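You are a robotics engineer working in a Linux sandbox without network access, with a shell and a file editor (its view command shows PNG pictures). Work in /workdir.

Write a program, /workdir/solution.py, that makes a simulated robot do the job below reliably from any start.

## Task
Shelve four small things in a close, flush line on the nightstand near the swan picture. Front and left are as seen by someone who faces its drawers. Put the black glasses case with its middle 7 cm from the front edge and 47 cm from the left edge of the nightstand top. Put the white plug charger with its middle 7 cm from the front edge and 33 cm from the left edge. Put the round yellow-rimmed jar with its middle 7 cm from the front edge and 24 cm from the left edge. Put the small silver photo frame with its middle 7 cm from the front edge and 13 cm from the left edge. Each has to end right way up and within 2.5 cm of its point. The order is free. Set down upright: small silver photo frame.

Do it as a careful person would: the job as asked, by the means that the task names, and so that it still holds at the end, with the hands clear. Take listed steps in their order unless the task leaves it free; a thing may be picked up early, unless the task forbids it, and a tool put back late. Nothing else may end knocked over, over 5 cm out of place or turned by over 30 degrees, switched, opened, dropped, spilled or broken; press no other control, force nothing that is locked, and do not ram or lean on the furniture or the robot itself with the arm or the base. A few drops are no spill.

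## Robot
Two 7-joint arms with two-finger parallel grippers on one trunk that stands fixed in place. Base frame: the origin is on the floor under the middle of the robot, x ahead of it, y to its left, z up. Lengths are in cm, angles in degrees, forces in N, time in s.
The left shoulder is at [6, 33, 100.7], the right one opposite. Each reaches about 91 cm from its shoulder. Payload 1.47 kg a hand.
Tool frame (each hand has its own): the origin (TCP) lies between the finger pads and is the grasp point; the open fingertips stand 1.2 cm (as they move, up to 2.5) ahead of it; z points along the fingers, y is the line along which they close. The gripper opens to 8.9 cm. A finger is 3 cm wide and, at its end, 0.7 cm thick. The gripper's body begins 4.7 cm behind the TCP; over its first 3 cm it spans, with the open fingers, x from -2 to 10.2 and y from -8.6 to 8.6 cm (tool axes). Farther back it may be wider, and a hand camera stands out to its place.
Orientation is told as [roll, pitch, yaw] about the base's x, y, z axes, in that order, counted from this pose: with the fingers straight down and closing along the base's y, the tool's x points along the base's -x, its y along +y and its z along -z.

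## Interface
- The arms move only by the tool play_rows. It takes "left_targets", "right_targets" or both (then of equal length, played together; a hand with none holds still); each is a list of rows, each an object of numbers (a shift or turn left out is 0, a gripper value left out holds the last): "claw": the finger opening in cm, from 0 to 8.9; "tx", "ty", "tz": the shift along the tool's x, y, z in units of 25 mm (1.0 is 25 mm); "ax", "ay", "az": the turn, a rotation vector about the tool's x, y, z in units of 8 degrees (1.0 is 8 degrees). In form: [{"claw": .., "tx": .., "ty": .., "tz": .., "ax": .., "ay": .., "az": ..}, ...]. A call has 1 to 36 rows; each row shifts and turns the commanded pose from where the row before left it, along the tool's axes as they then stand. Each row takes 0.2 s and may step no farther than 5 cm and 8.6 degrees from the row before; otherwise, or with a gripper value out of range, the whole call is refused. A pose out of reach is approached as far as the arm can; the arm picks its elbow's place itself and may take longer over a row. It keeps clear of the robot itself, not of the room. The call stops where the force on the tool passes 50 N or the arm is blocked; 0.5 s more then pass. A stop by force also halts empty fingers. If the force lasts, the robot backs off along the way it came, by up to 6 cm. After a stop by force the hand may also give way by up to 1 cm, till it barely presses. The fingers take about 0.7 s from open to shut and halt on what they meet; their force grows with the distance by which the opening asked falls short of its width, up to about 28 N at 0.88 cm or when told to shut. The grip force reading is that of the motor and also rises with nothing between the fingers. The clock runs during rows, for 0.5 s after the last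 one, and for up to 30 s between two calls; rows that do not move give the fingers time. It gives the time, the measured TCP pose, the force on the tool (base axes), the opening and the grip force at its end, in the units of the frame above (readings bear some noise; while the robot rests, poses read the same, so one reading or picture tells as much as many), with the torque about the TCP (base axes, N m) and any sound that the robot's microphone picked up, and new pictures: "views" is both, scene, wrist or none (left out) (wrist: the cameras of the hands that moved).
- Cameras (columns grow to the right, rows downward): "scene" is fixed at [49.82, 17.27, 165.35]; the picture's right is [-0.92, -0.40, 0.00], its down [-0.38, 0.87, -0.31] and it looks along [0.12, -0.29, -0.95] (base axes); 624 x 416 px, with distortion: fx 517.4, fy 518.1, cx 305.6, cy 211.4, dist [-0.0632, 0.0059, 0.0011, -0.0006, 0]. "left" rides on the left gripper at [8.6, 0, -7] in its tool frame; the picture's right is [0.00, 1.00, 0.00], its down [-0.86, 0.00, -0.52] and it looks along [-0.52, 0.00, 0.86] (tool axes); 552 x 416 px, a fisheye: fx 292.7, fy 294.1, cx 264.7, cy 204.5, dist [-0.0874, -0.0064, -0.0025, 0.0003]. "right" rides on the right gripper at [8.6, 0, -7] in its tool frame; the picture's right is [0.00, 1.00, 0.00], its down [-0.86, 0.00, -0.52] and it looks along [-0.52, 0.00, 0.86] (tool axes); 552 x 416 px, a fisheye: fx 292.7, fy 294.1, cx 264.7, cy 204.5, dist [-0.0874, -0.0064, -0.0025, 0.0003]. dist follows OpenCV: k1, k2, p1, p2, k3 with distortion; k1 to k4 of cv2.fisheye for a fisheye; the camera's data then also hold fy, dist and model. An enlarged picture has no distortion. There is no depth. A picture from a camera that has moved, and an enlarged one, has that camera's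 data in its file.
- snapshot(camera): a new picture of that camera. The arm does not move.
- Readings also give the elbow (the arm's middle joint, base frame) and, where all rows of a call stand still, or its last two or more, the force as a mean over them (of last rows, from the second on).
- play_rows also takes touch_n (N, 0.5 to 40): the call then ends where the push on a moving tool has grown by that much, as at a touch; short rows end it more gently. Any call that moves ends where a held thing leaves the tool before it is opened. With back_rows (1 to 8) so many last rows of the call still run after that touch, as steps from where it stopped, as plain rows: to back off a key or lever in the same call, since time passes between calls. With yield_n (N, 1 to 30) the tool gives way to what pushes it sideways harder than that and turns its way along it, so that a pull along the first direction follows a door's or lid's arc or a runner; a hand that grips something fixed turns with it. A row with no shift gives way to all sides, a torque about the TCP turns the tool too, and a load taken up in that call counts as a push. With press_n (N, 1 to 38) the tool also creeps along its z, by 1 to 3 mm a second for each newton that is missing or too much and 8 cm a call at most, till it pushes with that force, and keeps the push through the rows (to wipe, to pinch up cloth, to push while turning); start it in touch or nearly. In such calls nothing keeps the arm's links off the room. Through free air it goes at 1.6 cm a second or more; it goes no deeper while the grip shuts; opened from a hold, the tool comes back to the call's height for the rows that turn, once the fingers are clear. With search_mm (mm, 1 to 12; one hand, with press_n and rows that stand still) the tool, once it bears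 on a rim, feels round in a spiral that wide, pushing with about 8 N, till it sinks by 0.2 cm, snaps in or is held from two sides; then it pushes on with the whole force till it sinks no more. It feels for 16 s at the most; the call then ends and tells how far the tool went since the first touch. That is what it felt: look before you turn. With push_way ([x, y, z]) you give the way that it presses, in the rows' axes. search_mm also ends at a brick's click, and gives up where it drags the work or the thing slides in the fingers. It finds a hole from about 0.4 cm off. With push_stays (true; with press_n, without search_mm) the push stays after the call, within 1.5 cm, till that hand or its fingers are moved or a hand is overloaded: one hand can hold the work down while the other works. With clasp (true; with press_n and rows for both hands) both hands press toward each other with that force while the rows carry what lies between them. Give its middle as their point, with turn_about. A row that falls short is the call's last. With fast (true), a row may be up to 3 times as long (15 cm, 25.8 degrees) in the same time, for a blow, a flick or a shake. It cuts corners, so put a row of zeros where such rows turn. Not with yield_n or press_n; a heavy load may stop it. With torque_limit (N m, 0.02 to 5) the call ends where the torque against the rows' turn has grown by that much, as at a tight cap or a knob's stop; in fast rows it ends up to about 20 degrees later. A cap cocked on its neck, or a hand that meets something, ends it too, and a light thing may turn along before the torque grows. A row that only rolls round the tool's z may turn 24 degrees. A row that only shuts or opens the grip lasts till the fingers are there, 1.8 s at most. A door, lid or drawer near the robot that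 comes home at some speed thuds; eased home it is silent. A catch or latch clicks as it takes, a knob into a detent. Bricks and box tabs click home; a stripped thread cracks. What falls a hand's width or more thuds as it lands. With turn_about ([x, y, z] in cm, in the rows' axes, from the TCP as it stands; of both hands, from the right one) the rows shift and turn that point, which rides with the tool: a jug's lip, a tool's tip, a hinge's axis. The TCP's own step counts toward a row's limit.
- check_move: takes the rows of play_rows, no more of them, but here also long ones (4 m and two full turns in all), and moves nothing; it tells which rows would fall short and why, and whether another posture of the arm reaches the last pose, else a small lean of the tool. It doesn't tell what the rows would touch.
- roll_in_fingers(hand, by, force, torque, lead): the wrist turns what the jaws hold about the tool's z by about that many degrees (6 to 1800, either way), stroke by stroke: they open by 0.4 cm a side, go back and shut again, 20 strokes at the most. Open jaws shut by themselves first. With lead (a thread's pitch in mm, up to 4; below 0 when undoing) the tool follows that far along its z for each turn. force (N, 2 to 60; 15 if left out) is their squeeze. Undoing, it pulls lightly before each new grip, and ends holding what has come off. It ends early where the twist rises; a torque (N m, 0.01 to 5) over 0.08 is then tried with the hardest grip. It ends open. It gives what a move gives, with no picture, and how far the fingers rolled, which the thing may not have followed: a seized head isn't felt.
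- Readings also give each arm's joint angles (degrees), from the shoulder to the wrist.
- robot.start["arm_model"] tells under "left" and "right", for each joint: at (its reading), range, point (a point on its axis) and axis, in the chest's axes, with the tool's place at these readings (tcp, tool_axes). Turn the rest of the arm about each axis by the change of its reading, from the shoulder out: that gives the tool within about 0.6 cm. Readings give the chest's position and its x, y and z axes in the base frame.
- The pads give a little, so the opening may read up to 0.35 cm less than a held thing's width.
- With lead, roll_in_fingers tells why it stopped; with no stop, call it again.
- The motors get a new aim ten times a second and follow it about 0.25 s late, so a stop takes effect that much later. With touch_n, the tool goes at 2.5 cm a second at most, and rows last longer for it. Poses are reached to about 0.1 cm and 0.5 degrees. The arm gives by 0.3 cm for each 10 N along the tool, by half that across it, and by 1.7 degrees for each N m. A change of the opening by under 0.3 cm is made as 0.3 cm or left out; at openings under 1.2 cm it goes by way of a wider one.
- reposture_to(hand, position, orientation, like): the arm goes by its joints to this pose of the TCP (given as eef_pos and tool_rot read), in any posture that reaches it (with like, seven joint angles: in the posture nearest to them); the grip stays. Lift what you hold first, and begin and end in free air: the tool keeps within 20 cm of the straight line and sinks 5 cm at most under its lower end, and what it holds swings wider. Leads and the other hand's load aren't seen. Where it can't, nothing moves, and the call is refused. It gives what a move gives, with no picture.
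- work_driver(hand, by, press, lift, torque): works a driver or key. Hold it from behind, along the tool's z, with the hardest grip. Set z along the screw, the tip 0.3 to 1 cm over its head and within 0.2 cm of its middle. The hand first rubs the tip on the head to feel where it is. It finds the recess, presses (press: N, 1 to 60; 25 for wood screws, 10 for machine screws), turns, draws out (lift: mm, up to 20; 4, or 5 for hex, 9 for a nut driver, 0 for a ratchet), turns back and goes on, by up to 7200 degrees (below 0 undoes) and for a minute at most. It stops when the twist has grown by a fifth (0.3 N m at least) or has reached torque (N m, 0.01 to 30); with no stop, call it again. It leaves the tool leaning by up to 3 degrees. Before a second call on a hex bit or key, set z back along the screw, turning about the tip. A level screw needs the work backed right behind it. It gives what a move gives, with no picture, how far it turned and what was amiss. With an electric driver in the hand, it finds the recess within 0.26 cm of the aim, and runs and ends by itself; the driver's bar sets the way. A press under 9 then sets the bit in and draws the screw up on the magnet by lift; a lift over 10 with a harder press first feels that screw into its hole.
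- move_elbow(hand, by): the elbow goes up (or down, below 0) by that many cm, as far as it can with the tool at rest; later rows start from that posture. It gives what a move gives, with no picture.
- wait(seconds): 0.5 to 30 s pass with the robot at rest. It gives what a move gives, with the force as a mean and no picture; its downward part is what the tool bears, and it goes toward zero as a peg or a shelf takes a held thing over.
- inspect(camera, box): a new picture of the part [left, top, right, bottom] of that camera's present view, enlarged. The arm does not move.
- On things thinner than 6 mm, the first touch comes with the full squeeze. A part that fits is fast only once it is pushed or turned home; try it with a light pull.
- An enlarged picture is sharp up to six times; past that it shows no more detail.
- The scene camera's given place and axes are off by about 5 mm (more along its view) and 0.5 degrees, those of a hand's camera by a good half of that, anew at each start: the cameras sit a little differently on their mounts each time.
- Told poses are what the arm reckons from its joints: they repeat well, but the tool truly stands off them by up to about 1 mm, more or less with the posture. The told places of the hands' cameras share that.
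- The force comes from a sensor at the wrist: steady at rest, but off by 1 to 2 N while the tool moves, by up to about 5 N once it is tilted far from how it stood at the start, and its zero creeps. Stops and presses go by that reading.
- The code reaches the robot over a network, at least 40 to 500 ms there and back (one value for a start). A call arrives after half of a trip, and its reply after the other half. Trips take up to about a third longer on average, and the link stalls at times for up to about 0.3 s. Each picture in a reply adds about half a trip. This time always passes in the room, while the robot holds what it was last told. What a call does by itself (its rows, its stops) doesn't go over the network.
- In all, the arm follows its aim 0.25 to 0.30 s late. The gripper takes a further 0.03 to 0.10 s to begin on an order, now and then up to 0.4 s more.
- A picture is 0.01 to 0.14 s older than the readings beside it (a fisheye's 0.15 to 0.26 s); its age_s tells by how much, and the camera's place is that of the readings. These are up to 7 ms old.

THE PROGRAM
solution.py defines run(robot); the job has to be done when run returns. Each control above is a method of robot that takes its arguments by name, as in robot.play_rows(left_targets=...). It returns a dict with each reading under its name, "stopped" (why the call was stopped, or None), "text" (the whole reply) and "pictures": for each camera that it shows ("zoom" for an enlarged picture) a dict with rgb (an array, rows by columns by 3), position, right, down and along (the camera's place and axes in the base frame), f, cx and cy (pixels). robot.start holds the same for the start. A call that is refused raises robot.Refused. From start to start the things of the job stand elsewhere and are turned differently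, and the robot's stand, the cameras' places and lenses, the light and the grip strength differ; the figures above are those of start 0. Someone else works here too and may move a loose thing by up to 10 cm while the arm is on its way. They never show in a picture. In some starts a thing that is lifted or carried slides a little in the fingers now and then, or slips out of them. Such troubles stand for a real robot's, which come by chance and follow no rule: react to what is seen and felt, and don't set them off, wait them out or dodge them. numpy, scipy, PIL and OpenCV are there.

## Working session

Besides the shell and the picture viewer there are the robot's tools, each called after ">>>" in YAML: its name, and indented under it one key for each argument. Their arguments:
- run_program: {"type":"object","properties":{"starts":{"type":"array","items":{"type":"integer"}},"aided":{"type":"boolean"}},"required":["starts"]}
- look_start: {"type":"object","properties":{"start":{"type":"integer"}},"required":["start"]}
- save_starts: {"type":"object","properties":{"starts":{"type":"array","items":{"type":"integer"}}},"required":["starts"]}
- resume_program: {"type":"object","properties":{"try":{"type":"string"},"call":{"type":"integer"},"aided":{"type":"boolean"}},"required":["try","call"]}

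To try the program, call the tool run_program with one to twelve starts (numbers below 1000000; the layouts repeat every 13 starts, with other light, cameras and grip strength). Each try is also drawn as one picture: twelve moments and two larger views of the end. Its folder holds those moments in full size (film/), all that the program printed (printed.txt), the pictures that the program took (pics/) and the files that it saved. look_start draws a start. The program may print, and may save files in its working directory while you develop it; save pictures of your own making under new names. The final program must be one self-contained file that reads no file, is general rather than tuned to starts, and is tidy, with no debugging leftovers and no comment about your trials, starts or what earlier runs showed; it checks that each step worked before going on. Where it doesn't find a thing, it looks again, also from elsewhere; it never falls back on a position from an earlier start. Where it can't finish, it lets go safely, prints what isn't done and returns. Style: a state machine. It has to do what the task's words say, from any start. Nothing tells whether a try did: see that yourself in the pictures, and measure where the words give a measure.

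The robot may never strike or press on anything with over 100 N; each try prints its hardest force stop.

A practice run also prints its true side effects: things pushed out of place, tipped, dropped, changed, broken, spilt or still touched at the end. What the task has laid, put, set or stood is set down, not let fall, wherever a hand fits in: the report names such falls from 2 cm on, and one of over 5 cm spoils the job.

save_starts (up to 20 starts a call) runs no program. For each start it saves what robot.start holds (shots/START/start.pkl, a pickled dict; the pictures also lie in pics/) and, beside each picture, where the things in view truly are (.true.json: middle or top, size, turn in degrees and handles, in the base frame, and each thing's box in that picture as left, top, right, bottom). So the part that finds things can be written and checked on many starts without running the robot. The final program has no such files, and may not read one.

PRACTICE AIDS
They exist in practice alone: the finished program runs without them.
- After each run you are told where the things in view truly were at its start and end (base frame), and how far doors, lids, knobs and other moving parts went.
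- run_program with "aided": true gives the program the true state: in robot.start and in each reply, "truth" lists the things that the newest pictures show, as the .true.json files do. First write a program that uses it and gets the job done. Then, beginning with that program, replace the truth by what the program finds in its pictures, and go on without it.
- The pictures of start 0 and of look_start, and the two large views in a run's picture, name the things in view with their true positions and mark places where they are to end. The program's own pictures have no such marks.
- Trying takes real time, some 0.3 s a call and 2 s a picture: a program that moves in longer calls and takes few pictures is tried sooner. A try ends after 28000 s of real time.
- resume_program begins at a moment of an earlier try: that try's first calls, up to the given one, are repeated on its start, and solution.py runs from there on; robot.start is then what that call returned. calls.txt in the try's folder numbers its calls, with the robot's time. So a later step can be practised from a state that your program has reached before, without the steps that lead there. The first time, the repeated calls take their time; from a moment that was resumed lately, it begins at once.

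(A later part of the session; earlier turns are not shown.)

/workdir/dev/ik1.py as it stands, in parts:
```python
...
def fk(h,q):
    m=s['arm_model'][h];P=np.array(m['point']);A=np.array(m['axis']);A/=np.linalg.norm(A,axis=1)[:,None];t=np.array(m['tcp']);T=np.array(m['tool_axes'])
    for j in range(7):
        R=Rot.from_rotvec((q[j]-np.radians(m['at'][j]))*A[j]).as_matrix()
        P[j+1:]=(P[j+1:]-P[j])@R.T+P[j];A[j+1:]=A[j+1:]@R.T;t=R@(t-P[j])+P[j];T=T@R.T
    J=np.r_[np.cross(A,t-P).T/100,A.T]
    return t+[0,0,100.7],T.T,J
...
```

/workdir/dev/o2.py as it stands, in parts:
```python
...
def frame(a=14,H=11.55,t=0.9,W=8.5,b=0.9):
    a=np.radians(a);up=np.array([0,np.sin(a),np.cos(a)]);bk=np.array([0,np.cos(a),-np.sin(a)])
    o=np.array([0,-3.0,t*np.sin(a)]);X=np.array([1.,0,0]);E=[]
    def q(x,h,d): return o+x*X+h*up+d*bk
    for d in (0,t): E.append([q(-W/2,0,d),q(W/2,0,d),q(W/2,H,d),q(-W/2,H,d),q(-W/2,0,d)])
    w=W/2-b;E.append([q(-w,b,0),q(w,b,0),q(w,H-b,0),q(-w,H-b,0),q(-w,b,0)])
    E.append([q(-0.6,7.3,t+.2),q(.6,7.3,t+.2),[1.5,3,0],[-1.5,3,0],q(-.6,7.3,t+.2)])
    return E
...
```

View /workdir/dev/v.png

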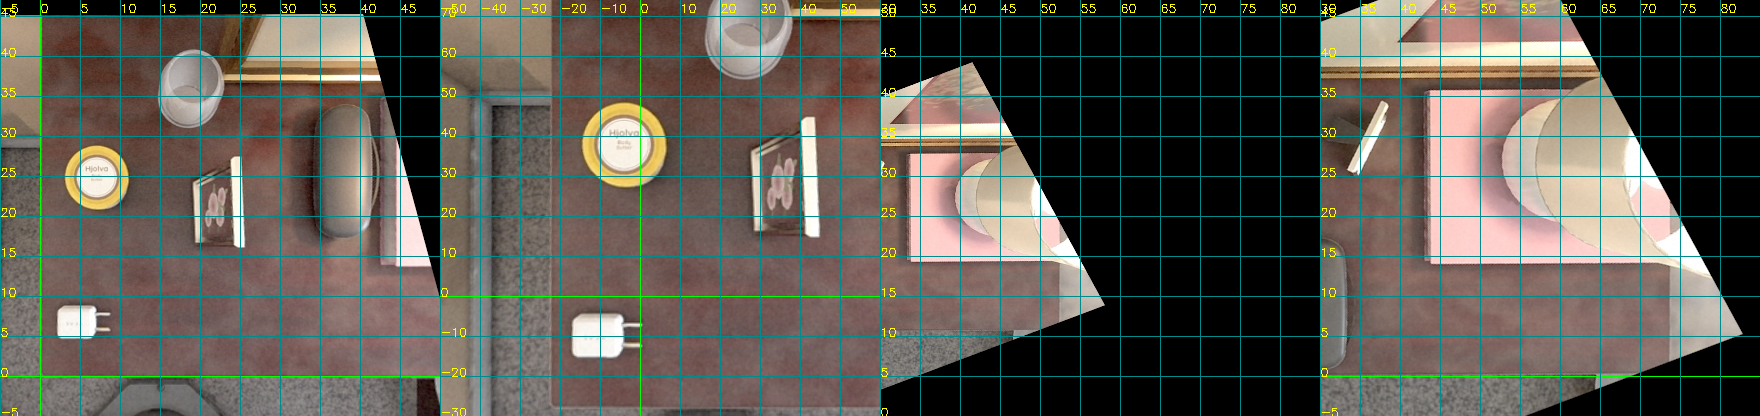

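```bash
mkdir -p /workdir/dev/src; cd /workdir/dev/src; cat > a_geometry.py <<'E'
"""Lines up four small things along the front edge of a nightstand.

A state machine surveys the top with the hand cameras, plans one move at a time
against a model of the room and the arms, carries it out with checks at each
step and surveys again, until every thing is seen upright on its point.

Lengths are in cm and angles in degrees. A pose is a 4 x 4 matrix in the base
frame. A stance is the tool's (x, y, z, yaw, lean about x, lean about y); its yaw
is not wrapped, so that it also tells which way round the wrist turns.
"""
from dataclasses import dataclass, field

import cv2
import numpy as np
from scipy.spatial.transform import Rotation

# ------------------------------------------------------------------ geometry

FINGERS_DOWN = np.diag([-1.0, 1.0, -1.0])


def unit(vectors):
    return vectors / np.maximum(np.linalg.norm(vectors, axis=-1, keepdims=True), 1e-9)


def wrap(angle, period=360.0):
    return (angle + period / 2) % period - period / 2


def rotation(vectors):
    """Matrices of rotation vectors that are given in degrees."""
    vectors = np.asarray(vectors, float)
    flat = Rotation.from_rotvec(vectors.reshape(-1, 3), degrees=True).as_matrix()
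    return flat.reshape(vectors.shape[:-1] + (3, 3))


def about(axis, angles):
    """Rotations about axis number 0, 1 or 2."""
    return rotation(np.multiply.outer(angles, np.eye(3)[axis]))


def pose_of(position=(0, 0, 0), turn=np.eye(3)):
    position, turn = np.asarray(position, float), np.asarray(turn, float)
    pose = np.zeros(np.broadcast_shapes(position.shape[:-1], turn.shape[:-2]) + (4, 4))
    pose[..., :3, :3], pose[..., :3, 3], pose[..., 3, 3] = turn, position, 1
    return pose


def carry(pose, points):
    """Points that ride on the pose, in the frame that the pose is given in."""
    return points @ np.swapaxes(pose[..., :3, :3], -1, -2) + pose[..., None, :3, 3]


def apart(first, second):
    return np.linalg.norm(first[..., :2, 3] - second[..., :2, 3], axis=-1)


def lean_of(turn):
    """How far the fingers point away from straight down."""
    return np.degrees(np.arccos(np.clip(-turn[..., 2, 2], -1, 1)))


def stance_pose(stance):
    stance = np.asarray(stance, float)
    lean = rotation(stance[..., [4, 5, 3]] * [1, 1, 0])
    return pose_of(stance[..., :3], about(2, stance[..., 3]) @ lean @ FINGERS_DOWN)


def stance_of(pose):
    turn = (pose[..., :3, :3] @ FINGERS_DOWN).reshape(-1, 3, 3)
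    quat = Rotation.from_matrix(turn).as_quat()
    yaw = np.degrees(2 * np.arctan2(quat[:, 2], quat[:, 3])) % 360
    lean = Rotation.from_matrix(about(2, -yaw) @ turn).as_rotvec(degrees=True)
    angles = np.c_[yaw, lean[:, :2]].reshape(pose.shape[:-2] + (3,))
    return np.concatenate([pose[..., :3, 3], angles], -1)


def raised(stance, height):
    return stance + np.multiply.outer(height, np.eye(6)[2])


def backed(stance, distance):
    """The stance drawn back along the fingers."""
    shift = -distance * stance_pose(stance)[..., :3, 2]
    return stance + np.concatenate([shift, 0 * shift], -1)


def path_through(stances, step=2.0, turn=5.0):
    """Stances at small steps along straight legs."""
    path = [np.asarray(stances[0], float)[None]]
    for start, end in zip(stances, stances[1:]):
        change = np.subtract(end, start)
        count = max(np.linalg.norm(change[:3]) / step, np.linalg.norm(change[3:]) / turn)
        if count > 1e-6:
            path.append(np.linspace(start, end, int(np.ceil(count)) + 1)[1:])
    return np.concatenate(path)


@dataclass
class Block:
    """A box whose upright corners are rounded by `corner`, and all edges by `edge`."""
    size: tuple
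    pose: np.ndarray = field(default_factory=pose_of)
    corner: float = 0.0
    edge: float = 0.0

    def moved(self, pose):
        return Block(self.size, pose @ self.pose, self.corner, self.edge)

    def core(self):
        return np.divide(self.size, 2) - [self.corner, self.corner, self.edge]

    def distance(self, points):
        pose = self.pose.astype(points.dtype)
        x, y, z = np.moveaxis(np.abs((points - pose[:3, 3]) @ pose[:3, :3]), -1, 0)
        a, b, c = self.core().tolist()
        flat = self._outside(x - a, y - b) - (self.corner - self.edge)
        return self._outside(flat, z - c) - self.edge

    @staticmethod
    def _outside(a, b):
        return (np.sqrt(np.maximum(a, 0) ** 2 + np.maximum(b, 0) ** 2)
                + np.minimum(np.maximum(a, b), 0))

    def rim(self, count=16):
        """Points and outward directions round the block's waist, in its own frame."""
        angles = np.linspace(0, 2 * np.pi, count, endpoint=False) + np.pi / count
        outward = np.c_[np.cos(angles), np.sin(angles), 0 * angles]
        return np.sign(outward) * self.core() + outward * self.corner, outward

    def skin(self):
        """Points whose convex hull is the block."""
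        waist, outward = self.rim(32 if self.corner > 1 else 12 if self.corner else 4)
        rings = []
        for angle in np.radians([5, 22, 40, 60, 90] if self.edge else [90]):
            ring = waist - outward * self.edge * (1 - np.cos(angle))
            height = self.core()[2] + self.edge * np.sin(angle)
            rings += [ring + [0, 0, height], ring - [0, 0, height]]
        return carry(self.pose, np.concatenate(rings))

    def balls(self):
        """Balls (x, y, z, radius) that line the block from within."""
        radius = min(min(self.size) / 2, max(self.edge, 1.0))
        waist, outward = self.rim(12 if self.corner > radius else 4)
        ring = waist - outward * radius if self.corner > radius else (
            np.sign(outward) * (np.divide(self.size, 2) - radius))
        stances = np.c_[ring, 0 * ring][list(range(len(ring))) + [0]]
        ring = path_through(stances, step=max(1.6, radius))[1:, :3]
        reach = self.size[2] / 2 - radius
        heights = np.linspace(-reach, reach, int(reach) + 1 + (reach > 0.1))
        centres = carry(self.pose, np.concatenate([ring + [0, 0, z] for z in heights]))
        return np.c_[centres, np.full(len(centres), radius)]


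def drum(diameter, height, middle):
    return Block((diameter, diameter, height), pose_of(middle), corner=diameter / 2)


def gap(centres, radii, obstacles):
    """The least room between sets of balls and obstacles given as (block, berth)."""
    centres = centres.astype(np.float32)
    least = np.full(centres.shape[:-2], 99.0)
    for block, berth in obstacles:
        least = np.minimum(least, (block.distance(centres) - radii).min(-1) - berth)
    return least


def riding_gap(poses, balls, obstacles):
    return gap(carry(poses, balls[..., :3]), balls[..., 3], obstacles)


E
cat > b_things.py <<'E'
# ------------------------------------------------------- the things, the room

TOP_HEIGHT, TOP_DEPTH, TOP_WIDTH = 72.0, 46.0, 74.0
FULLY_OPEN = 8.9


@dataclass
class Hold:
    """A way to pinch a thing, in the thing's frame; the hand may swing about `across`."""
    spot: tuple          # lies midway between the pads
    across: tuple        # the line along which the fingers close
    width: float
    depth: float         # how far the fingertips may go past the spot
    openings: tuple      # choices of (opening, shift along `across`, cost)
    cost: float = 0.0


@dataclass
class Thing:
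    """A rigid thing; its frame lies in its middle, with z up when it is right way up."""
    name: str
    blocks: list
    holds: list = ()
    point: tuple = ()    # where it belongs: from the front edge, from the left edge
    facings: tuple = ()  # choices of (yaw on the nightstand, cost) at that point
    berth: float = 0.0   # extra room that the hands leave it

    def __post_init__(self):
        self.skin = np.concatenate([block.skin() for block in self.blocks])
        self.balls = np.concatenate([block.balls() for block in self.blocks])

    def resting(self, x, y, turn):
        """Its pose on the top with that turn."""
        lowest = (self.skin @ np.swapaxes(turn, -1, -2))[..., 2].min(-1)
        return pose_of(np.stack(np.broadcast_arrays(x, y, TOP_HEIGHT - lowest), -1), turn)

    def obstacles(self, pose):
        return [(block.moved(pose), self.berth) for block in self.blocks]


def yaw_costs(cost_of):
    return tuple((yaw, cost_of(yaw)) for yaw in range(-180, 180, 15))


# The photo frame's plate leans back on a strut: x across, y up the plate, z out of its face.
PLATE = pose_of((0, -1.41, 0), about(0, 78))
STRUT = pose_of((0, 1.12, -2.12), about(0, 115.5))

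CASE = Thing(
    "glasses case", [Block((15.9, 6.0, 4.0), corner=2.7, edge=1.8)],
    [Hold((x, 0, 0), (0, 1, 0), 6.0, 1.5,
          ((8.9, 0, 0), (8.0, 0, 1.0), (7.4, 0.45, 2.5), (7.4, -0.45, 2.5)), cost=abs(x))
     for x in (0, -2.5, 2.5)],
    point=(7, 47), facings=((90, 0), (-90, 0)))
CHARGER = Thing(
    "plug charger",
    [Block((4.3, 3.6, 2.4), pose_of((-0.95, 0, 0)), corner=0.6, edge=0.35),
     Block((1.9, 0.4, 0.4), pose_of((2.15, 0.93, 0))),
     Block((1.9, 0.4, 0.4), pose_of((2.15, -0.93, 0)))],
    [Hold((-0.95, 0, 0), (0, 1, 0), 3.6, 0.8, ((6.5, 0, 0), (5.2, 0, 1.0)))],
    point=(7, 33), facings=yaw_costs(lambda yaw: abs(wrap(yaw - 90, 180)) / 20))
JAR = Thing(
    "jar", [drum(7.2, 1.0, (0, 0, 2.15)), drum(6.4, 4.3, (0, 0, -0.5))],
    [Hold((0, 0, 2.15), about(2, yaw)[0], 7.2, 2.8, ((8.9, 0, 0),))
     for yaw in range(0, 180, 20)],
    point=(7, 24), facings=yaw_costs(lambda yaw: 0))
FRAME = Thing(
    "photo frame", [Block((8.5, 11.5, 0.8), PLATE), Block((2.6, 7.8, 0.4), STRUT)],
    [Hold(carry(PLATE, np.array([[x, 5.2, 0]]))[0], PLATE[:3, 2], 0.8, 2.8,
          ((4.6, 0, 0), (3.2, 0, 1.5)), cost=abs(x))
     for x in (0, -2.2, 2.2)],
    point=(7, 13), facings=yaw_costs(lambda yaw: abs(wrap(yaw + 90)) / 25), berth=0.4)
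POT = Thing("glass pot", [drum(7.2, 7.5, (0, 0, 0))], berth=0.6)
ALBUM = Thing("album", [Block((21.0, 29.0, 3.0))])

JOB = (CASE, CHARGER, JAR, FRAME)


def is_upright(pose):
    return pose[2, 2] > 0.96


def yaw_of(pose):
    return np.degrees(np.arctan2(pose[1, 0], pose[0, 0]))


@dataclass
class Room:
    """What is known: the top's front left corner (x to the back) and the things' poses."""
    corner: np.ndarray
    poses: dict = field(default_factory=dict)

    def spot(self, from_front, from_left, height=0.0):
        local = np.stack(np.broadcast_arrays(from_front, -from_left, height), -1)
        return local @ self.corner[:3, :3].T + self.corner[:3, 3]

    def measure(self, position):
        """How far a position lies from the front edge and from the left edge."""
        local = (position - self.corner[:3, 3]) @ self.corner[:3, :3]
        return local[..., 0], -local[..., 1]

    def miss(self, thing):
        return np.hypot(*np.subtract(self.measure(self.poses[thing.name][:3, 3]), thing.point))

    def top(self):
        slab = Block((TOP_DEPTH, TOP_WIDTH, 20), pose_of((TOP_DEPTH / 2, -TOP_WIDTH / 2, -10)))
        return [(slab.moved(self.corner), 0.0)]

    def obstacles(self, but=None):
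        """All that stands on and round the top; the lamp stands on the album."""
        album = self.poses[ALBUM.name]
        walls = [Block((10, 200, 200), pose_of((52, 0, 0))),
                 Block((200, 10, 200), pose_of((0, 41, 0))),
                 Block((10, 48, 100), pose_of((46.7, -45.5, 49), about(1, 6)))]
        lamp = [drum(12.0, 18, (2, 0, 10)), drum(17.6, 19, (2, 0, 27))]
        found = [(block.moved(self.corner), 0.8) for block in walls]
        found += [(block.moved(album), 1.0) for block in lamp]
        for thing in JOB + (POT, ALBUM):
            if thing is not but and thing.name in self.poses:
                found += thing.obstacles(self.poses[thing.name])
        return found


E
cat > c_arm.py <<'E'
# ------------------------------------------------------------ hands and arms

HANDS = ("left", "right")
CAMERA_SPOT = np.array([8.6, 0.0, -7.0])


def fingertip(opening):
    """How far the fingertips stand ahead of the TCP; their linkage swings them forward."""
    return np.sqrt(5.5 ** 2 - (3.55 - (FULLY_OPEN - opening) / 2) ** 2) - 3.0


FINGER_BALLS = np.array(    # x, y from the pad's face, z from the tip, radius
    [(x, 0.35, z, 0.35) for x in (-1.15, 0, 1.15) for z in (-0.35, -1.1)]
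    + [(x, 0.6, z, 0.6) for x in (-0.9, 0.9) for z in (-2.1, -3.1, -4.1)]
    + [(-0.6, 0.9, -5.4, 1.0), (0.6, 0.9, -5.4, 1.0), (0, 2.0, -7.0, 1.2), (0, 3.1, -8.5, 1.2)])
PALM_BALLS = np.array(
    [(x, y, -5.6, 0.9) for x in (-1.1, 1.1) for y in (-4.5, -2.2, 0, 2.2, 4.5)]
    + [(0, y, -8.2, 2.8) for y in (-3.0, 0, 3.0)]
    + [(0, -2, -12, 3.6), (0, 2, -12, 3.6), (0, 0, -16, 4.3), (0, 4.3, -16.5, 1.3),
       (0, 0, -20, 4.3), (0, 0, -25, 4.5), (-4.4, 0, -9.6, 2.3), (-4.4, 0, -12, 2.3),
       (5, 0, -11.3, 1.0), (7, 0, -9.8, 1.0), (8.9, 0, -7.8, 2.4)])


def hand_balls(opening):
    """Balls that make up the hand at these openings, in the tool's frame."""
    opening = np.asarray(opening, float)[..., None, None]
    finger = FINGER_BALLS + opening / 2 * np.eye(4)[1] + fingertip(opening) * np.eye(4)[2]
    palm = np.broadcast_to(PALM_BALLS, finger.shape[:-2] + PALM_BALLS.shape)
    return np.concatenate([finger, finger * [1, -1, 1, 1], palm], -2)


class Arm:
    """Foretells an arm's postures: it follows the tool with the least joint motion."""
    LIMB_RADII = np.array([6.5, 6.5, 7.0, 5.5, 5.0, 5.0, 5.0, 5.0, 5.0, 4.5])

    def __init__(self, hand, start):
        model = start["arm_model"][hand]
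        chest = pose_of(start["chest position"], np.transpose(start["chest axes"]))
        self.hand = hand
        self.zero = np.array(model["at"])
        self.low, self.high = np.transpose(model["range"])
        self.points = carry(chest, np.array(model["point"]))
        self.axes = unit(np.array(model["axis"]) @ chest[:3, :3].T)
        tool_turn = Rotation.from_matrix(np.transpose(model["tool_axes"])).as_matrix()
        self.tool = chest @ pose_of(model["tcp"], tool_turn)
        self.shoulder = self.points[0]
        self.park = np.r_[self.shoulder + [30, -np.sign(self.shoulder[1]) * 5, 3], 180, 0, 0]
        elbow_up = np.array([0.0, -30, 0, 135, 0, 75, 0])
        self.park_joints = self.follow(elbow_up, np.tile(self.park, (12, 1)))[0][-1]

    def frames(self, joints):
        """The joints' points and axes and the tool's pose at these joint angles."""
        turns = rotation((joints - self.zero)[..., None] * self.axes)
        shifts = self.points - (turns @ self.points[..., None])[..., 0]
        steps = pose_of(shifts, turns)
        chain = [steps[..., 0, :, :]]
        for joint in range(1, 7):
            chain.append(chain[-1] @ steps[..., joint, :, :])
        chain = np.stack(chain, -3)
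        points = (chain[..., :3, :3] @ self.points[..., None])[..., 0] + chain[..., :3, 3]
        axes = (chain[..., :3, :3] @ self.axes[..., None])[..., 0]
        return points, axes, chain[..., 6, :, :] @ self.tool

    def follow(self, joints, paths):
        """Joint angles along paths of stances, and where the tool keeps to them."""
        postures, kept = [], []
        for aim in np.moveaxis(stance_pose(paths), -3, 0):
            for _ in range(3):
                points, axes, tool = self.frames(joints)
                shift = aim[..., :3, 3] - tool[..., :3, 3]
                turn = np.cross(tool[..., :3, :3], aim[..., :3, :3], axis=-2).sum(-1) / 2
                levers = np.cross(axes, tool[..., None, :3, 3] - points)
                rates = np.concatenate([levers / 100, axes], -1)
                error = np.concatenate([shift / 100, turn], -1)[..., None]
                damped = np.swapaxes(rates, -1, -2) @ rates + 1e-4 * np.eye(6)
                change = np.degrees(rates @ np.linalg.solve(damped, error))[..., 0]
                joints = joints + np.clip(change, -30, 30)
            postures.append(joints)
            kept.append(np.linalg.norm(error[..., 0], axis=-1) < 0.004)
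        return np.stack(postures, -2), np.stack(kept, -1)

    def limb_centres(self, joints):
        points, axes, _ = self.frames(joints)
        elbow, wrist = points[..., 3, :], points[..., 4, :]
        forearm = unit(wrist - elbow)
        return np.stack(
            [(self.shoulder + elbow) / 2, points[..., 2, :], elbow]
            + [wrist - forearm * back for back in (24, 16, 8, 0)]
            + [wrist + axes[..., 5, :] * side for side in (-4, 4)]
            + [(wrist + points[..., 6, :]) / 2], -2)

    def strain(self, joints, obstacles):
        """A cost that grows near joint limits, full stretch, a straight wrist and obstacles."""
        spare = np.minimum(joints - self.low, self.high - joints).min(-1)
        room = gap(self.limb_centres(joints), self.LIMB_RADII, obstacles)
        return (penalty(spare, 7, 25, 2) + penalty(joints[..., 3], 38, 65, 4)
                + penalty(room, 0.8, 5, 6)
                + np.maximum(0, 12 - np.abs(joints[..., 5])) / 6
                + np.maximum(0, np.abs(joints[..., 4]) - 70) / 15)

    def wound(self, stances):
        """The stances with the winding of the yaw that keeps the wrist in its range."""
        offset = stances[..., :2] - self.shoulder[:2]
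        middle = 180 + np.degrees(np.arctan2(offset[..., 1], offset[..., 0]))
        stances = stances.copy()
        stances[..., 3] = middle + wrap(stances[..., 3] - middle)
        return stances

    def reach_cost(self, stances, obstacles):
        """The strain at stances that are reached from the parking place."""
        start = np.broadcast_to(self.park_joints, (len(stances), 7))
        paths = np.linspace(self.park + 0 * stances, stances, 9, axis=1)[:, [*range(1, 9), 8]]
        joints, kept = self.follow(start, paths)
        return np.where(kept[:, -1], self.strain(joints[:, -1], obstacles), np.inf)

    def trace(self, joints, path, obstacles):
        """The worst strain along a path of small steps, and the posture at its end."""
        postures, kept = self.follow(joints, path)
        if not kept[1:].all() or np.abs(np.diff(postures, axis=0)).max(initial=0) > 16:
            return np.inf, postures[-1]
        strain = self.strain(postures, obstacles)
        return strain[np.isfinite(strain).argmax():].max(), postures[-1]


def penalty(value, least, ample, weight):
    """Nothing from `ample` on, `weight` at `least` and infinite below that."""
    return np.where(value < least, np.inf, weight * (np.maximum(ample - value, 0) / (ample - least)) ** 2)


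E
cat > e_plan.py <<'E'
# ------------------------------------------------------------------ planning

STANDOFF = 8.0                               # of the hand before and after a hold
LEAST_ROOM = 0.25                            # between a hand and anything else
CARRY_HEIGHTS = (2.5, 4.3, 7.0, 10.0, 13.5)  # low first, so that a slip does little harm
STEEPEST_LEAN = 62.0


@dataclass
class Move:
    """One thing picked up and set down by one hand."""
    thing: Thing
    arm: Arm
    grip: np.ndarray     # the tool's pose in the thing's frame
    width: float
    opening: float
    pick: np.ndarray     # stance
    way: list            # stances from the pick to over the place
    place: np.ndarray    # stance
    target: np.ndarray   # the thing's pose at the end
    cost: float


def release_opening(width):
    return np.minimum(width + 2.6, FULLY_OPEN)


def grips_on(thing, pose):
    """Tool poses in the thing's frame that suit it both as it lies and right way up."""
    found = []
    for hold in thing.holds:
        for across in (np.array(hold.across), -np.array(hold.across)):
            down = unit(across * across[2] - [0, 0, 1]) if abs(across[2]) < 0.9 else np.eye(3)[0]
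            for swing in np.arange(-180, 180, 10.0):
                along = rotation(across * swing) @ down
                turn = np.c_[np.cross(across, along), across, along]
                depth = hold.depth
                for lying in (pose, thing.resting(0, 0, np.eye(3))):
                    x, y, z = (lying[:3, :3] @ turn)[2]
                    spare = carry(lying, np.array([hold.spot]))[0, 2] - TOP_HEIGHT - 0.55
                    spare -= 1.5 * abs(x) + (FULLY_OPEN / 2 + 0.7) * abs(y)
                    steep = -z > np.cos(np.radians(STEEPEST_LEAN))
                    depth = min(depth, spare / -z) if steep else -np.inf
                if depth > -0.7:
                    tcp = hold.spot + along * (depth - fingertip(hold.width))
                    found += [(pose_of(tcp, turn), hold.width, opening, shift * (across @ hold.across),
                               hold.cost + cost + 0.8 * (hold.depth - depth))
                              for opening, shift, cost in hold.openings]
    return [np.array(column) for column in zip(*found)]


def lane_cost(stances, opening, width, room, thing):
    """The cost of the hand's going straight in or out at these stances."""
    poses = stance_pose(np.stack([backed(stances, d) for d in np.linspace(0, STANDOFF, 6)]))
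    others = room.obstacles(but=thing)
    least = np.minimum(riding_gap(poses, hand_balls(opening), others).min(0),
                       riding_gap(poses[0], hand_balls(width), others))
    over_top = riding_gap(poses[0], hand_balls(width)[..., -len(PALM_BALLS):, :], room.top())
    return (penalty(least, LEAST_ROOM, 2.5, 8) + penalty(over_top, 0.7, 2, 2)
            + (lean_of(poses[0]) / 35) ** 2)


def find_route(arm, joints, start, end, room, balls):
    """The cheapest free path between two stances: (cost, stances, posture at the end)."""
    obstacles = room.obstacles() + room.top()
    height = max(start[2], end[2], TOP_HEIGHT + 21)
    best = (np.inf, None, None)
    for winding in (0, -360, 360):
        goal = end + np.eye(6)[3] * (start[3] + wrap(end[3] - start[3]) - end[3] + winding)
        if abs(goal[3] - start[3]) > 350 or np.isfinite(best[0]):
            continue
        high = [raised(start, height - start[2]), raised(goal, height - goal[2])]
        front = [np.r_[min(stance[0], arm.park[0] + 10), stance[1:]] for stance in high]
        turned = np.r_[high[0][:3], goal[3:]]
        for extra, vias in enumerate(([], high[1:], high, [high[0], turned, high[1]],
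                                      [high[0], front[1], high[1]], [high[0], front[0], high[1]])):
            path = path_through([start, *vias, goal])
            least = riding_gap(stance_pose(path), balls, obstacles)
            ends = min(least[0], least[-1])
            cost = 0.3 * extra + penalty(least.min(), min(1.0, ends - 0.1), 5, 10)
            if cost < best[0]:
                strain, posture = arm.trace(joints, path, obstacles)
                if cost + strain < best[0]:
                    best = (cost + strain, [*vias, goal], posture)
    return best


def find_way(arm, joints, pick, place, balls, middle, room, obstacles):
    """A low, free way for a held thing: (cost, stances, posture at the place)."""
    fronts, lefts = np.meshgrid(np.arange(4.0, 34, 3), np.arange(5.0, 58, 4))
    spots = room.spot(fronts.ravel(), lefts.ravel())[:, :2]
    ends = carry(stance_pose([pick, place]), middle[None])[:, 0, :2]
    spots = np.r_[ends, ends.mean(0)[None], spots]
    lengths = np.linalg.norm(spots[:, None] - ends, axis=-1).sum(-1)
    order = np.argsort(lengths, kind="stable")[:70]
    spots, lengths = spots[order], lengths[order]
    start_room = riding_gap(stance_pose([pick, place]), balls, obstacles).min()
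    ample, least = 2.0, min(0.8, start_room - 0.1)
    best = (np.inf, None, None)
    for height in CARRY_HEIGHTS:
        lift_cost = 0.25 * height + 4 * (height > 5)
        first, last = raised(pick, height), raised(place, height)
        ways = []
        for shares in ((0.5, 0.5), (0, 1), (0, 0), (1, 1)):
            vias = np.tile([first + share * (last - first) for share in shares], (len(spots), 1, 1))
            vias[..., :2] += spots[:, None] - carry(stance_pose(vias), middle[None])[..., 0, :2]
            ways.append(np.concatenate([np.tile([pick, first], (len(spots), 1, 1)), vias,
                                        np.tile([last, place], (len(spots), 1, 1))], 1))
        ways = np.concatenate(ways)
        costs = lift_cost + np.tile(lengths - lengths[0], 4) / 15
        for count in (1, 6):
            ways, costs = ways[costs < best[0]], costs[costs < best[0]]
            samples = np.linspace(ways[:, 1:4], ways[:, 2:5], count + 1, axis=1)[:, 1:]
            gaps = riding_gap(stance_pose(samples), balls, obstacles).min((1, 2), initial=99)
            rough = costs + penalty(gaps, least, ample, 5)
            ways, costs = ways[rough < best[0]], costs[rough < best[0]]
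            rough = rough[rough < best[0]]
        for index in np.argsort(rough, kind="stable")[:6]:
            if rough[index] >= best[0]:
                break
            path = path_through(ways[index], step=1.0, turn=4.0)
            gaps = riding_gap(stance_pose(path), balls, obstacles)
            aloft = path[:, 2] >= min(first[2], last[2]) - 0.01
            cost = costs[index] + penalty(gaps[aloft].min(), least, ample, 5)
            if cost < best[0] and gaps.min() > min(LEAST_ROOM, least):
                strain, posture = arm.trace(joints, path_through(ways[index]), obstacles)
                if cost + strain / 2 < best[0]:
                    best = (cost + strain / 2, list(ways[index][:-1]), posture)
    return best


def plan_move(thing, targets, target_costs, room, starts):
    """The cheapest move of the thing to one of the target poses, or None.

    `starts` holds the (arm, joint angles, stance) of each hand that may do it."""
    pose, others = room.poses[thing.name], room.obstacles(but=thing)
    target_costs = target_costs + penalty(riding_gap(targets, thing.balls, others), 0.5, 1.5, 3)
    targets, target_costs = targets[np.isfinite(target_costs)], target_costs[np.isfinite(target_costs)]
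    columns = grips_on(thing, pose)
    if not columns or not len(targets):
        return None
    grips, widths, openings, shifts, costs = columns
    shifted = grips @ pose_of(np.outer(shifts, [0, 1, 0]))
    picks = stance_of(pose @ shifted)
    itself = riding_gap(shifted, hand_balls(openings), [(block, 0) for block in thing.blocks])
    palm = riding_gap(shifted, PALM_BALLS, [(block, 0) for block in thing.blocks])
    costs = (costs + lane_cost(picks, openings, widths, room, thing)
             + np.where(itself < 0.1, np.inf, 0) + penalty(palm, 0.5, 1.5, 2))
    options = []
    for arm, joints, stance in starts:
        pick_costs = costs.copy()
        free = np.isfinite(costs)
        if not free.any():
            continue
        pick_costs[free] += arm.reach_cost(arm.wound(picks[free]), others)
        chosen = []
        for index in np.argsort(pick_costs):
            if np.isfinite(pick_costs[index]) and not any(np.allclose(grips[index], grips[k]) for k in chosen):
                chosen.append(index)
            if len(chosen) * len(targets) > 1500:
                break
        if not chosen:
            continue
        g, t = (a.ravel() for a in np.meshgrid(chosen, np.arange(len(targets))))
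        places, starts_at = arm.wound(stance_of(targets[t] @ grips[g])), arm.wound(picks[g])
        total = (pick_costs[g] + target_costs[t] + np.abs(places[:, 3] - starts_at[:, 3]) / 120
                 + lane_cost(places, release_opening(widths[g]), widths[g], room, thing))
        free = np.isfinite(total)
        if free.any():
            total[free] += arm.reach_cost(places[free], others)
        options += [(total[k], arm, joints, stance, g[k], t[k], starts_at[k], places[k])
                    for k in np.argsort(total)[:14] if np.isfinite(total[k])]
    best = None
    for tried, (cost, arm, joints, stance, g, t, pick, place) in enumerate(
            sorted(options, key=lambda option: option[0])):
        if best and (tried > 7 or cost + 1.5 > best.cost):
            break
        route_cost, _, posture = find_route(arm, joints, stance, backed(pick, STANDOFF),
                                            room, hand_balls(openings[g]))
        if not np.isfinite(route_cost):
            continue
        strain, posture = arm.trace(posture, path_through([backed(pick, STANDOFF), pick]), others)
        if not np.isfinite(strain):
            continue
        held = np.linalg.inv(grips[g])
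        balls = np.r_[hand_balls(widths[g]), np.c_[carry(held, thing.balls[:, :3]), thing.balls[:, 3]]]
        way_cost, way, posture = find_way(arm, posture, pick, place, balls, held[:3, 3], room, others)
        if way is None:
            continue
        strain = arm.trace(posture, path_through([place, backed(place, STANDOFF)]), others)[0]
        if np.isfinite(strain) and (best is None or cost + way_cost < best.cost):
            best = Move(thing, arm, grips[g], widths[g], openings[g], pick, way, place, targets[t], cost + way_cost)
    return best


def goal_poses(thing, room):
    yaws, costs = np.transpose(thing.facings)
    x, y, _ = room.spot(*thing.point)
    return thing.resting(x, y, about(2, yaws + yaw_of(room.corner))), costs


E
cd /workdir; cat > dev/t_plan.py <<'E'
import pickle,json,time,sys
for f in ('a_geometry','b_things','c_arm','e_plan'): exec(open(f'dev/src/{f}.py').read())
np.set_printoptions(precision=1,suppress=True,linewidth=170)
NAMES={'glasses case':CASE,'plug charger':CHARGER,'body butter jar':JAR,'small silver photo frame':FRAME}
def load(n):
    s=pickle.load(open(f'shots/{n}/start.pkl','rb'));T={}
    for c in ('scene','left','right'):
        for t in json.load(open(f'shots/{n}/pics/000_{c}.true.json'))['things']: T.setdefault(t['name'],t)
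    x,y,_=T['left nightstand top']['top'];room=Room(pose_of((x-9,y+37,72)))
    for k,th in NAMES.items(): room.poses[th.name]=th.resting(*T[k]['centre'][:2],about(2,T[k]['yaw']))
    room.poses['album']=ALBUM.resting(*room.spot(24.5,57.5)[:2],np.eye(3));room.poses['glass pot']=POT.resting(*room.spot(34,18.5)[:2],np.eye(3))
    return s,room
if __name__=='__main__':
  print([(t.name,len(t.balls),len(t.skin),t.skin.min(0),t.skin.max(0)) for t in JOB])
  for n in map(int,sys.argv[1:]):
    s,room=load(n);arms=[Arm(h,s) for h in HANDS];starts=[(a,a.park_joints,a.park) for a in arms]
    left=list(JOB);print('layout',n)
    while left:
        t0=time.time();ms=[plan_move(t,*goal_poses(t,room),room,starts) for t in left]
        ok=[m for m in ms if m]
        if not ok: print('  stuck',[t.name for t in left]);break
        m=min(ok,key=lambda m:m.cost)
        print('  ',[None if k is None else round(float(k.cost),1) for k in ms],m.thing.name,m.arm.hand,m.opening,m.pick,'->',m.place[3:],'h',round(m.way[1][2]-m.pick[2],1),'yaw',round(yaw_of(m.target)),round(time.time()-t0,1))
        room.poses[m.thing.name]=m.target;left=[t for t in left if t is not m.thing]
E
python3 dev/t_plan.py 0 1 2 3 4 5 6 7 8 9 10 11 12
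```

```text
[('glasses case', 48, 320, array([-7.9, -3. , -2. ]), array([7.9, 3. , 2. ])), ('plug charger', 16, 136, array([-3.1, -1.8, -1.2]), array([3.1, 1.8, 1.2])), ('jar', 60, 128, array([-3.6, -3.6, -2.6]), array([3.6, 3.6, 2.6])), ('photo frame', 38, 16, array([-4.2, -3. , -5.7]), array([4.2, 3. , 5.7]))]
layout 0
   [3.0, None, None, 3.2] glasses case right 8.9 [ 64.1 -13.7  74.6 180.    0.    0. ] -> [90.  0.  0.] h 2.5 yaw -90 0.8
   [0.7, None, 3.2] plug charger right 6.5 [58.3  0.3 75.  90.   0.   0. ] -> [90.  0.  0.] h 2.5 yaw -90 0.7
   [2.3, 3.2] jar left 8.9 [ 80.3  14.   75.9 180.    0.   20. ] -> [225.   0.  20.] h 2.5 yaw -45 0.8
   [3.2] photo frame left 4.6 [ 75.3   0.5  82.5 134.9 -12.2  19.7] -> [252.9 -12.2  19.7] h 2.5 yaw -105 0.5
layout 1
   [17.7, None, 3.2, 4.4] jar left 8.9 [ 80.4   8.7  75.9 140.   -0.   30. ] -> [155.  -0.  30.] h 2.5 yaw -75 1.9
   [17.7, None, 4.9] photo frame right 4.6 [ 76.  -13.5  82.5 356.1 -12.2 -19.7] -> [332.1 -12.2 -19.7] h 2.5 yaw -30 1.4
   [14.3, None] glasses case right 7.4 [ 74.2 -20.9  74.6 180.    0.    0. ] -> [270.   0.   0.] h 4.3 yaw 90 0.2
  stuck ['plug charger']
layout 2
   [2.9, None, None, 13.6] glasses case right 8.9 [ 65.1  -7.9  74.6 180.    0.    0. ] -> [90.  0.  0.] h 2.5 yaw -90 0.7
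   [1.2, 1.4, 13.4] plug charger left 6.5 [ 58.   19.7  75.2 270.    0.  -10. ] -> [270.   0. -10.] h 2.5 yaw -90 1.3
   [1.8, 13.4] jar left 8.9 [ 80.3  13.9  75.9 160.    0.   20. ] -> [115.   0.  20.] h 2.5 yaw -135 1.0
   [13.4] photo frame right 4.6 [ 83.5 -11.3  82.7 339.9 -14.5 -59. ] -> [336.9 -14.5 -59. ] h 2.5 yaw -30 0.6
layout 3
   [2.9, None, 0.8, 5.3] jar left 8.9 [ 75.1  18.9  75.8 140.    0.   10. ] -> [140.   0.  10.] h 2.5 yaw -90 1.3
   [5.7, None, 5.3] photo frame left 4.6 [ 77.5  -1.1  82.5  89.8 -12.6  29.5] -> [266.8 -12.6  29.5] h 2.5 yaw -90 0.8
   [5.7, None] glasses case right 8.0 [ 56.8  -7.4  74.9 180.   -0.   10. ] -> [270.   0.  10.] h 2.5 yaw 90 0.3
   [3.1] plug charger left 6.5 [64.3 21.9 75.2 90.   0.  10. ] -> [90.  0. 10.] h 4.3 yaw -90 0.3
layout 4
   [2.9, 6.2, None, 1.8] photo frame right 4.6 [ 72.1 -10.1  82.5 192.9 -12.1   9.9] -> [268.9 -12.1   9.9] h 2.5 yaw -90 2.5
   [6.4, 6.6, None] glasses case right 8.9 [ 59.8  -7.8  75.  180.    0.  -20. ] -> [270.   0. -20.] h 2.5 yaw 90 2.8
   [2.4, 3.0] plug charger left 6.5 [63.  16.3 75.3 90.   0.  20. ] -> [90.  0. 20.] h 2.5 yaw -90 2.3
   [3.0] jar left 8.9 [ 75.2   9.1  75.8  20.    0.  -10. ] -> [ 65.   0. -10.] h 4.3 yaw -45 2.0
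layout 5
   [8.0, None, 0.8, None] jar left 8.9 [ 75.2  13.9  75.8 160.    0.   10. ] -> [160.   0.  10.] h 2.5 yaw -90 2.4
   [8.0, None, None] glasses case right 7.4 [ 65.8 -14.5  74.6 180.    0.    0. ] -> [270.   0.   0.] h 4.3 yaw 90 1.6
   [6.2, None] plug charger left 6.5 [ 57.1  10.3  75.  270.    0.    0. ] -> [270.   0.   0.] h 7.0 yaw -90 1.5
   [6.2] photo frame left 4.6 [ 73.7  -6.   82.6 289.6 -13.6 -49.2] -> [275.6 -13.6 -49.2] h 2.5 yaw -90 0.3
layout 6
   [24.1, 1.1, None, 3.3] plug charger left 6.5 [58.8  1.1 75.2 90.   0.  10. ] -> [90.  0. 10.] h 2.5 yaw -90 0.9
   [None, 1.0, 3.1] jar left 8.9 [ 75.1  13.8  75.8 120.   -0.   10. ] -> [120.  -0.  10.] h 2.5 yaw -90 1.5
   [None, 3.3] photo frame left 4.6 [ 69.1  -6.   82.5 106.2  12.6  29.5] -> [93.2 12.6 29.5] h 2.5 yaw -90 0.9
  stuck ['glasses case']
layout 7
   [8.1, 0.8, 1.5, 2.9] plug charger right 6.5 [58.  11.9 75.  90.   0.   0. ] -> [90.  0.  0.] h 2.5 yaw -90 1.4
   [8.4, 1.5, 1.8] jar left 8.9 [ 75.1   8.9  75.8 140.    0.   10. ] -> [125.   0.  10.] h 2.5 yaw -105 1.1
   [8.4, 1.8] photo frame right 4.6 [ 71.6  -5.   82.5 180.9 -12.1   9.9] -> [268.9 -12.1   9.9] h 2.5 yaw -90 0.6
   [8.4] glasses case right 7.4 [ 76.  -19.7  74.9 180.   -0.   10. ] -> [270.   0.  10.] h 4.3 yaw 90 0.3
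layout 8
   [5.9, None, None, 3.0] photo frame left 4.6 [ 74.7  -7.4  82.5 170.2  12.6  29.5] -> [93.2 12.6 29.5] h 2.5 yaw -90 0.6
   [5.9, None, None] glasses case right 8.9 [ 61.6 -15.6  74.6 180.    0.    0. ] -> [270.   0.   0.] h 2.5 yaw 90 0.3
   [1.2, None] plug charger right 6.5 [ 58.   -2.4  75.2  90.   -0.  -10. ] -> [ 90.  -0. -10.] h 2.5 yaw -90 0.2
   [1.7] jar left 8.9 [ 75.2  14.1  75.8  20.    0.  -10. ] -> [ 65.   0. -10.] h 2.5 yaw -45 0.5
layout 9
   [2.9, None, 1.7, None] jar left 8.9 [ 80.3  13.9  75.9 160.    0.   20. ] -> [130.   0.  20.] h 2.5 yaw -120 0.7
   [6.6, None, None] glasses case right 8.9 [ 62.8 -12.2  74.6 180.    0.    0. ] -> [90.  0.  0.] h 2.5 yaw -90 0.3
   [6.2, None] plug charger right 6.5 [58.6 10.5 75.  90.   0.   0. ] -> [90.  0.  0.] h 7.0 yaw -90 1.7
  stuck ['photo frame']
layout 10
   [2.9, 5.9, None, 7.3] glasses case right 8.9 [ 59.9  -8.2  74.6 180.    0.    0. ] -> [90.  0.  0.] h 2.5 yaw -90 2.3
   [0.7, 1.0, 7.0] plug charger right 6.5 [ 52.1   6.5  75.  270.    0.    0. ] -> [270.   0.   0.] h 2.5 yaw -90 1.1
   [1.3, 4.4] jar left 8.9 [ 75.1   8.9  75.8 140.    0.   10. ] -> [125.   0.  10.] h 2.5 yaw -105 0.9
   [4.4] photo frame right 4.6 [ 79.3 -19.4  82.5 336.2 -12.6 -29.5] -> [318.2 -12.6 -29.5] h 2.5 yaw -45 0.3
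layout 11
   [10.9, 0.7, 1.3, None] plug charger left 6.5 [ 55.2   6.5  75.  270.    0.    0. ] -> [270.   0.   0.] h 2.5 yaw -90 1.3
   [10.9, 1.1, 2.2] jar left 8.9 [ 75.1  13.8  75.8 120.   -0.   10. ] -> [120.  -0.  10.] h 2.5 yaw -90 1.4
   [10.9, 2.2] photo frame right 4.6 [ 72.7   0.8  82.5 140.9 -12.1   9.9] -> [268.9 -12.1   9.9] h 2.5 yaw -90 0.9
   [10.9] glasses case right 7.4 [ 77.2 -15.1  75.  180.   -0.   20. ] -> [270.   0.  20.] h 4.3 yaw 90 0.4
layout 12
   [4.3, None, 0.8, 3.8] jar left 8.9 [ 75.1  18.9  75.8 140.    0.   10. ] -> [140.   0.  10.] h 2.5 yaw -90 1.0
   [4.3, None, 3.9] photo frame left 4.6 [ 71.2  -0.6  82.6 282.4 -13.  -39.4] -> [274.4 -13.  -39.4] h 2.5 yaw -90 0.5
   [4.3, None] glasses case right 8.9 [ 61.9 -10.4  74.6 180.    0.    0. ] -> [90.  0.  0.] h 2.5 yaw -90 0.3
  stuck ['plug charger']
```

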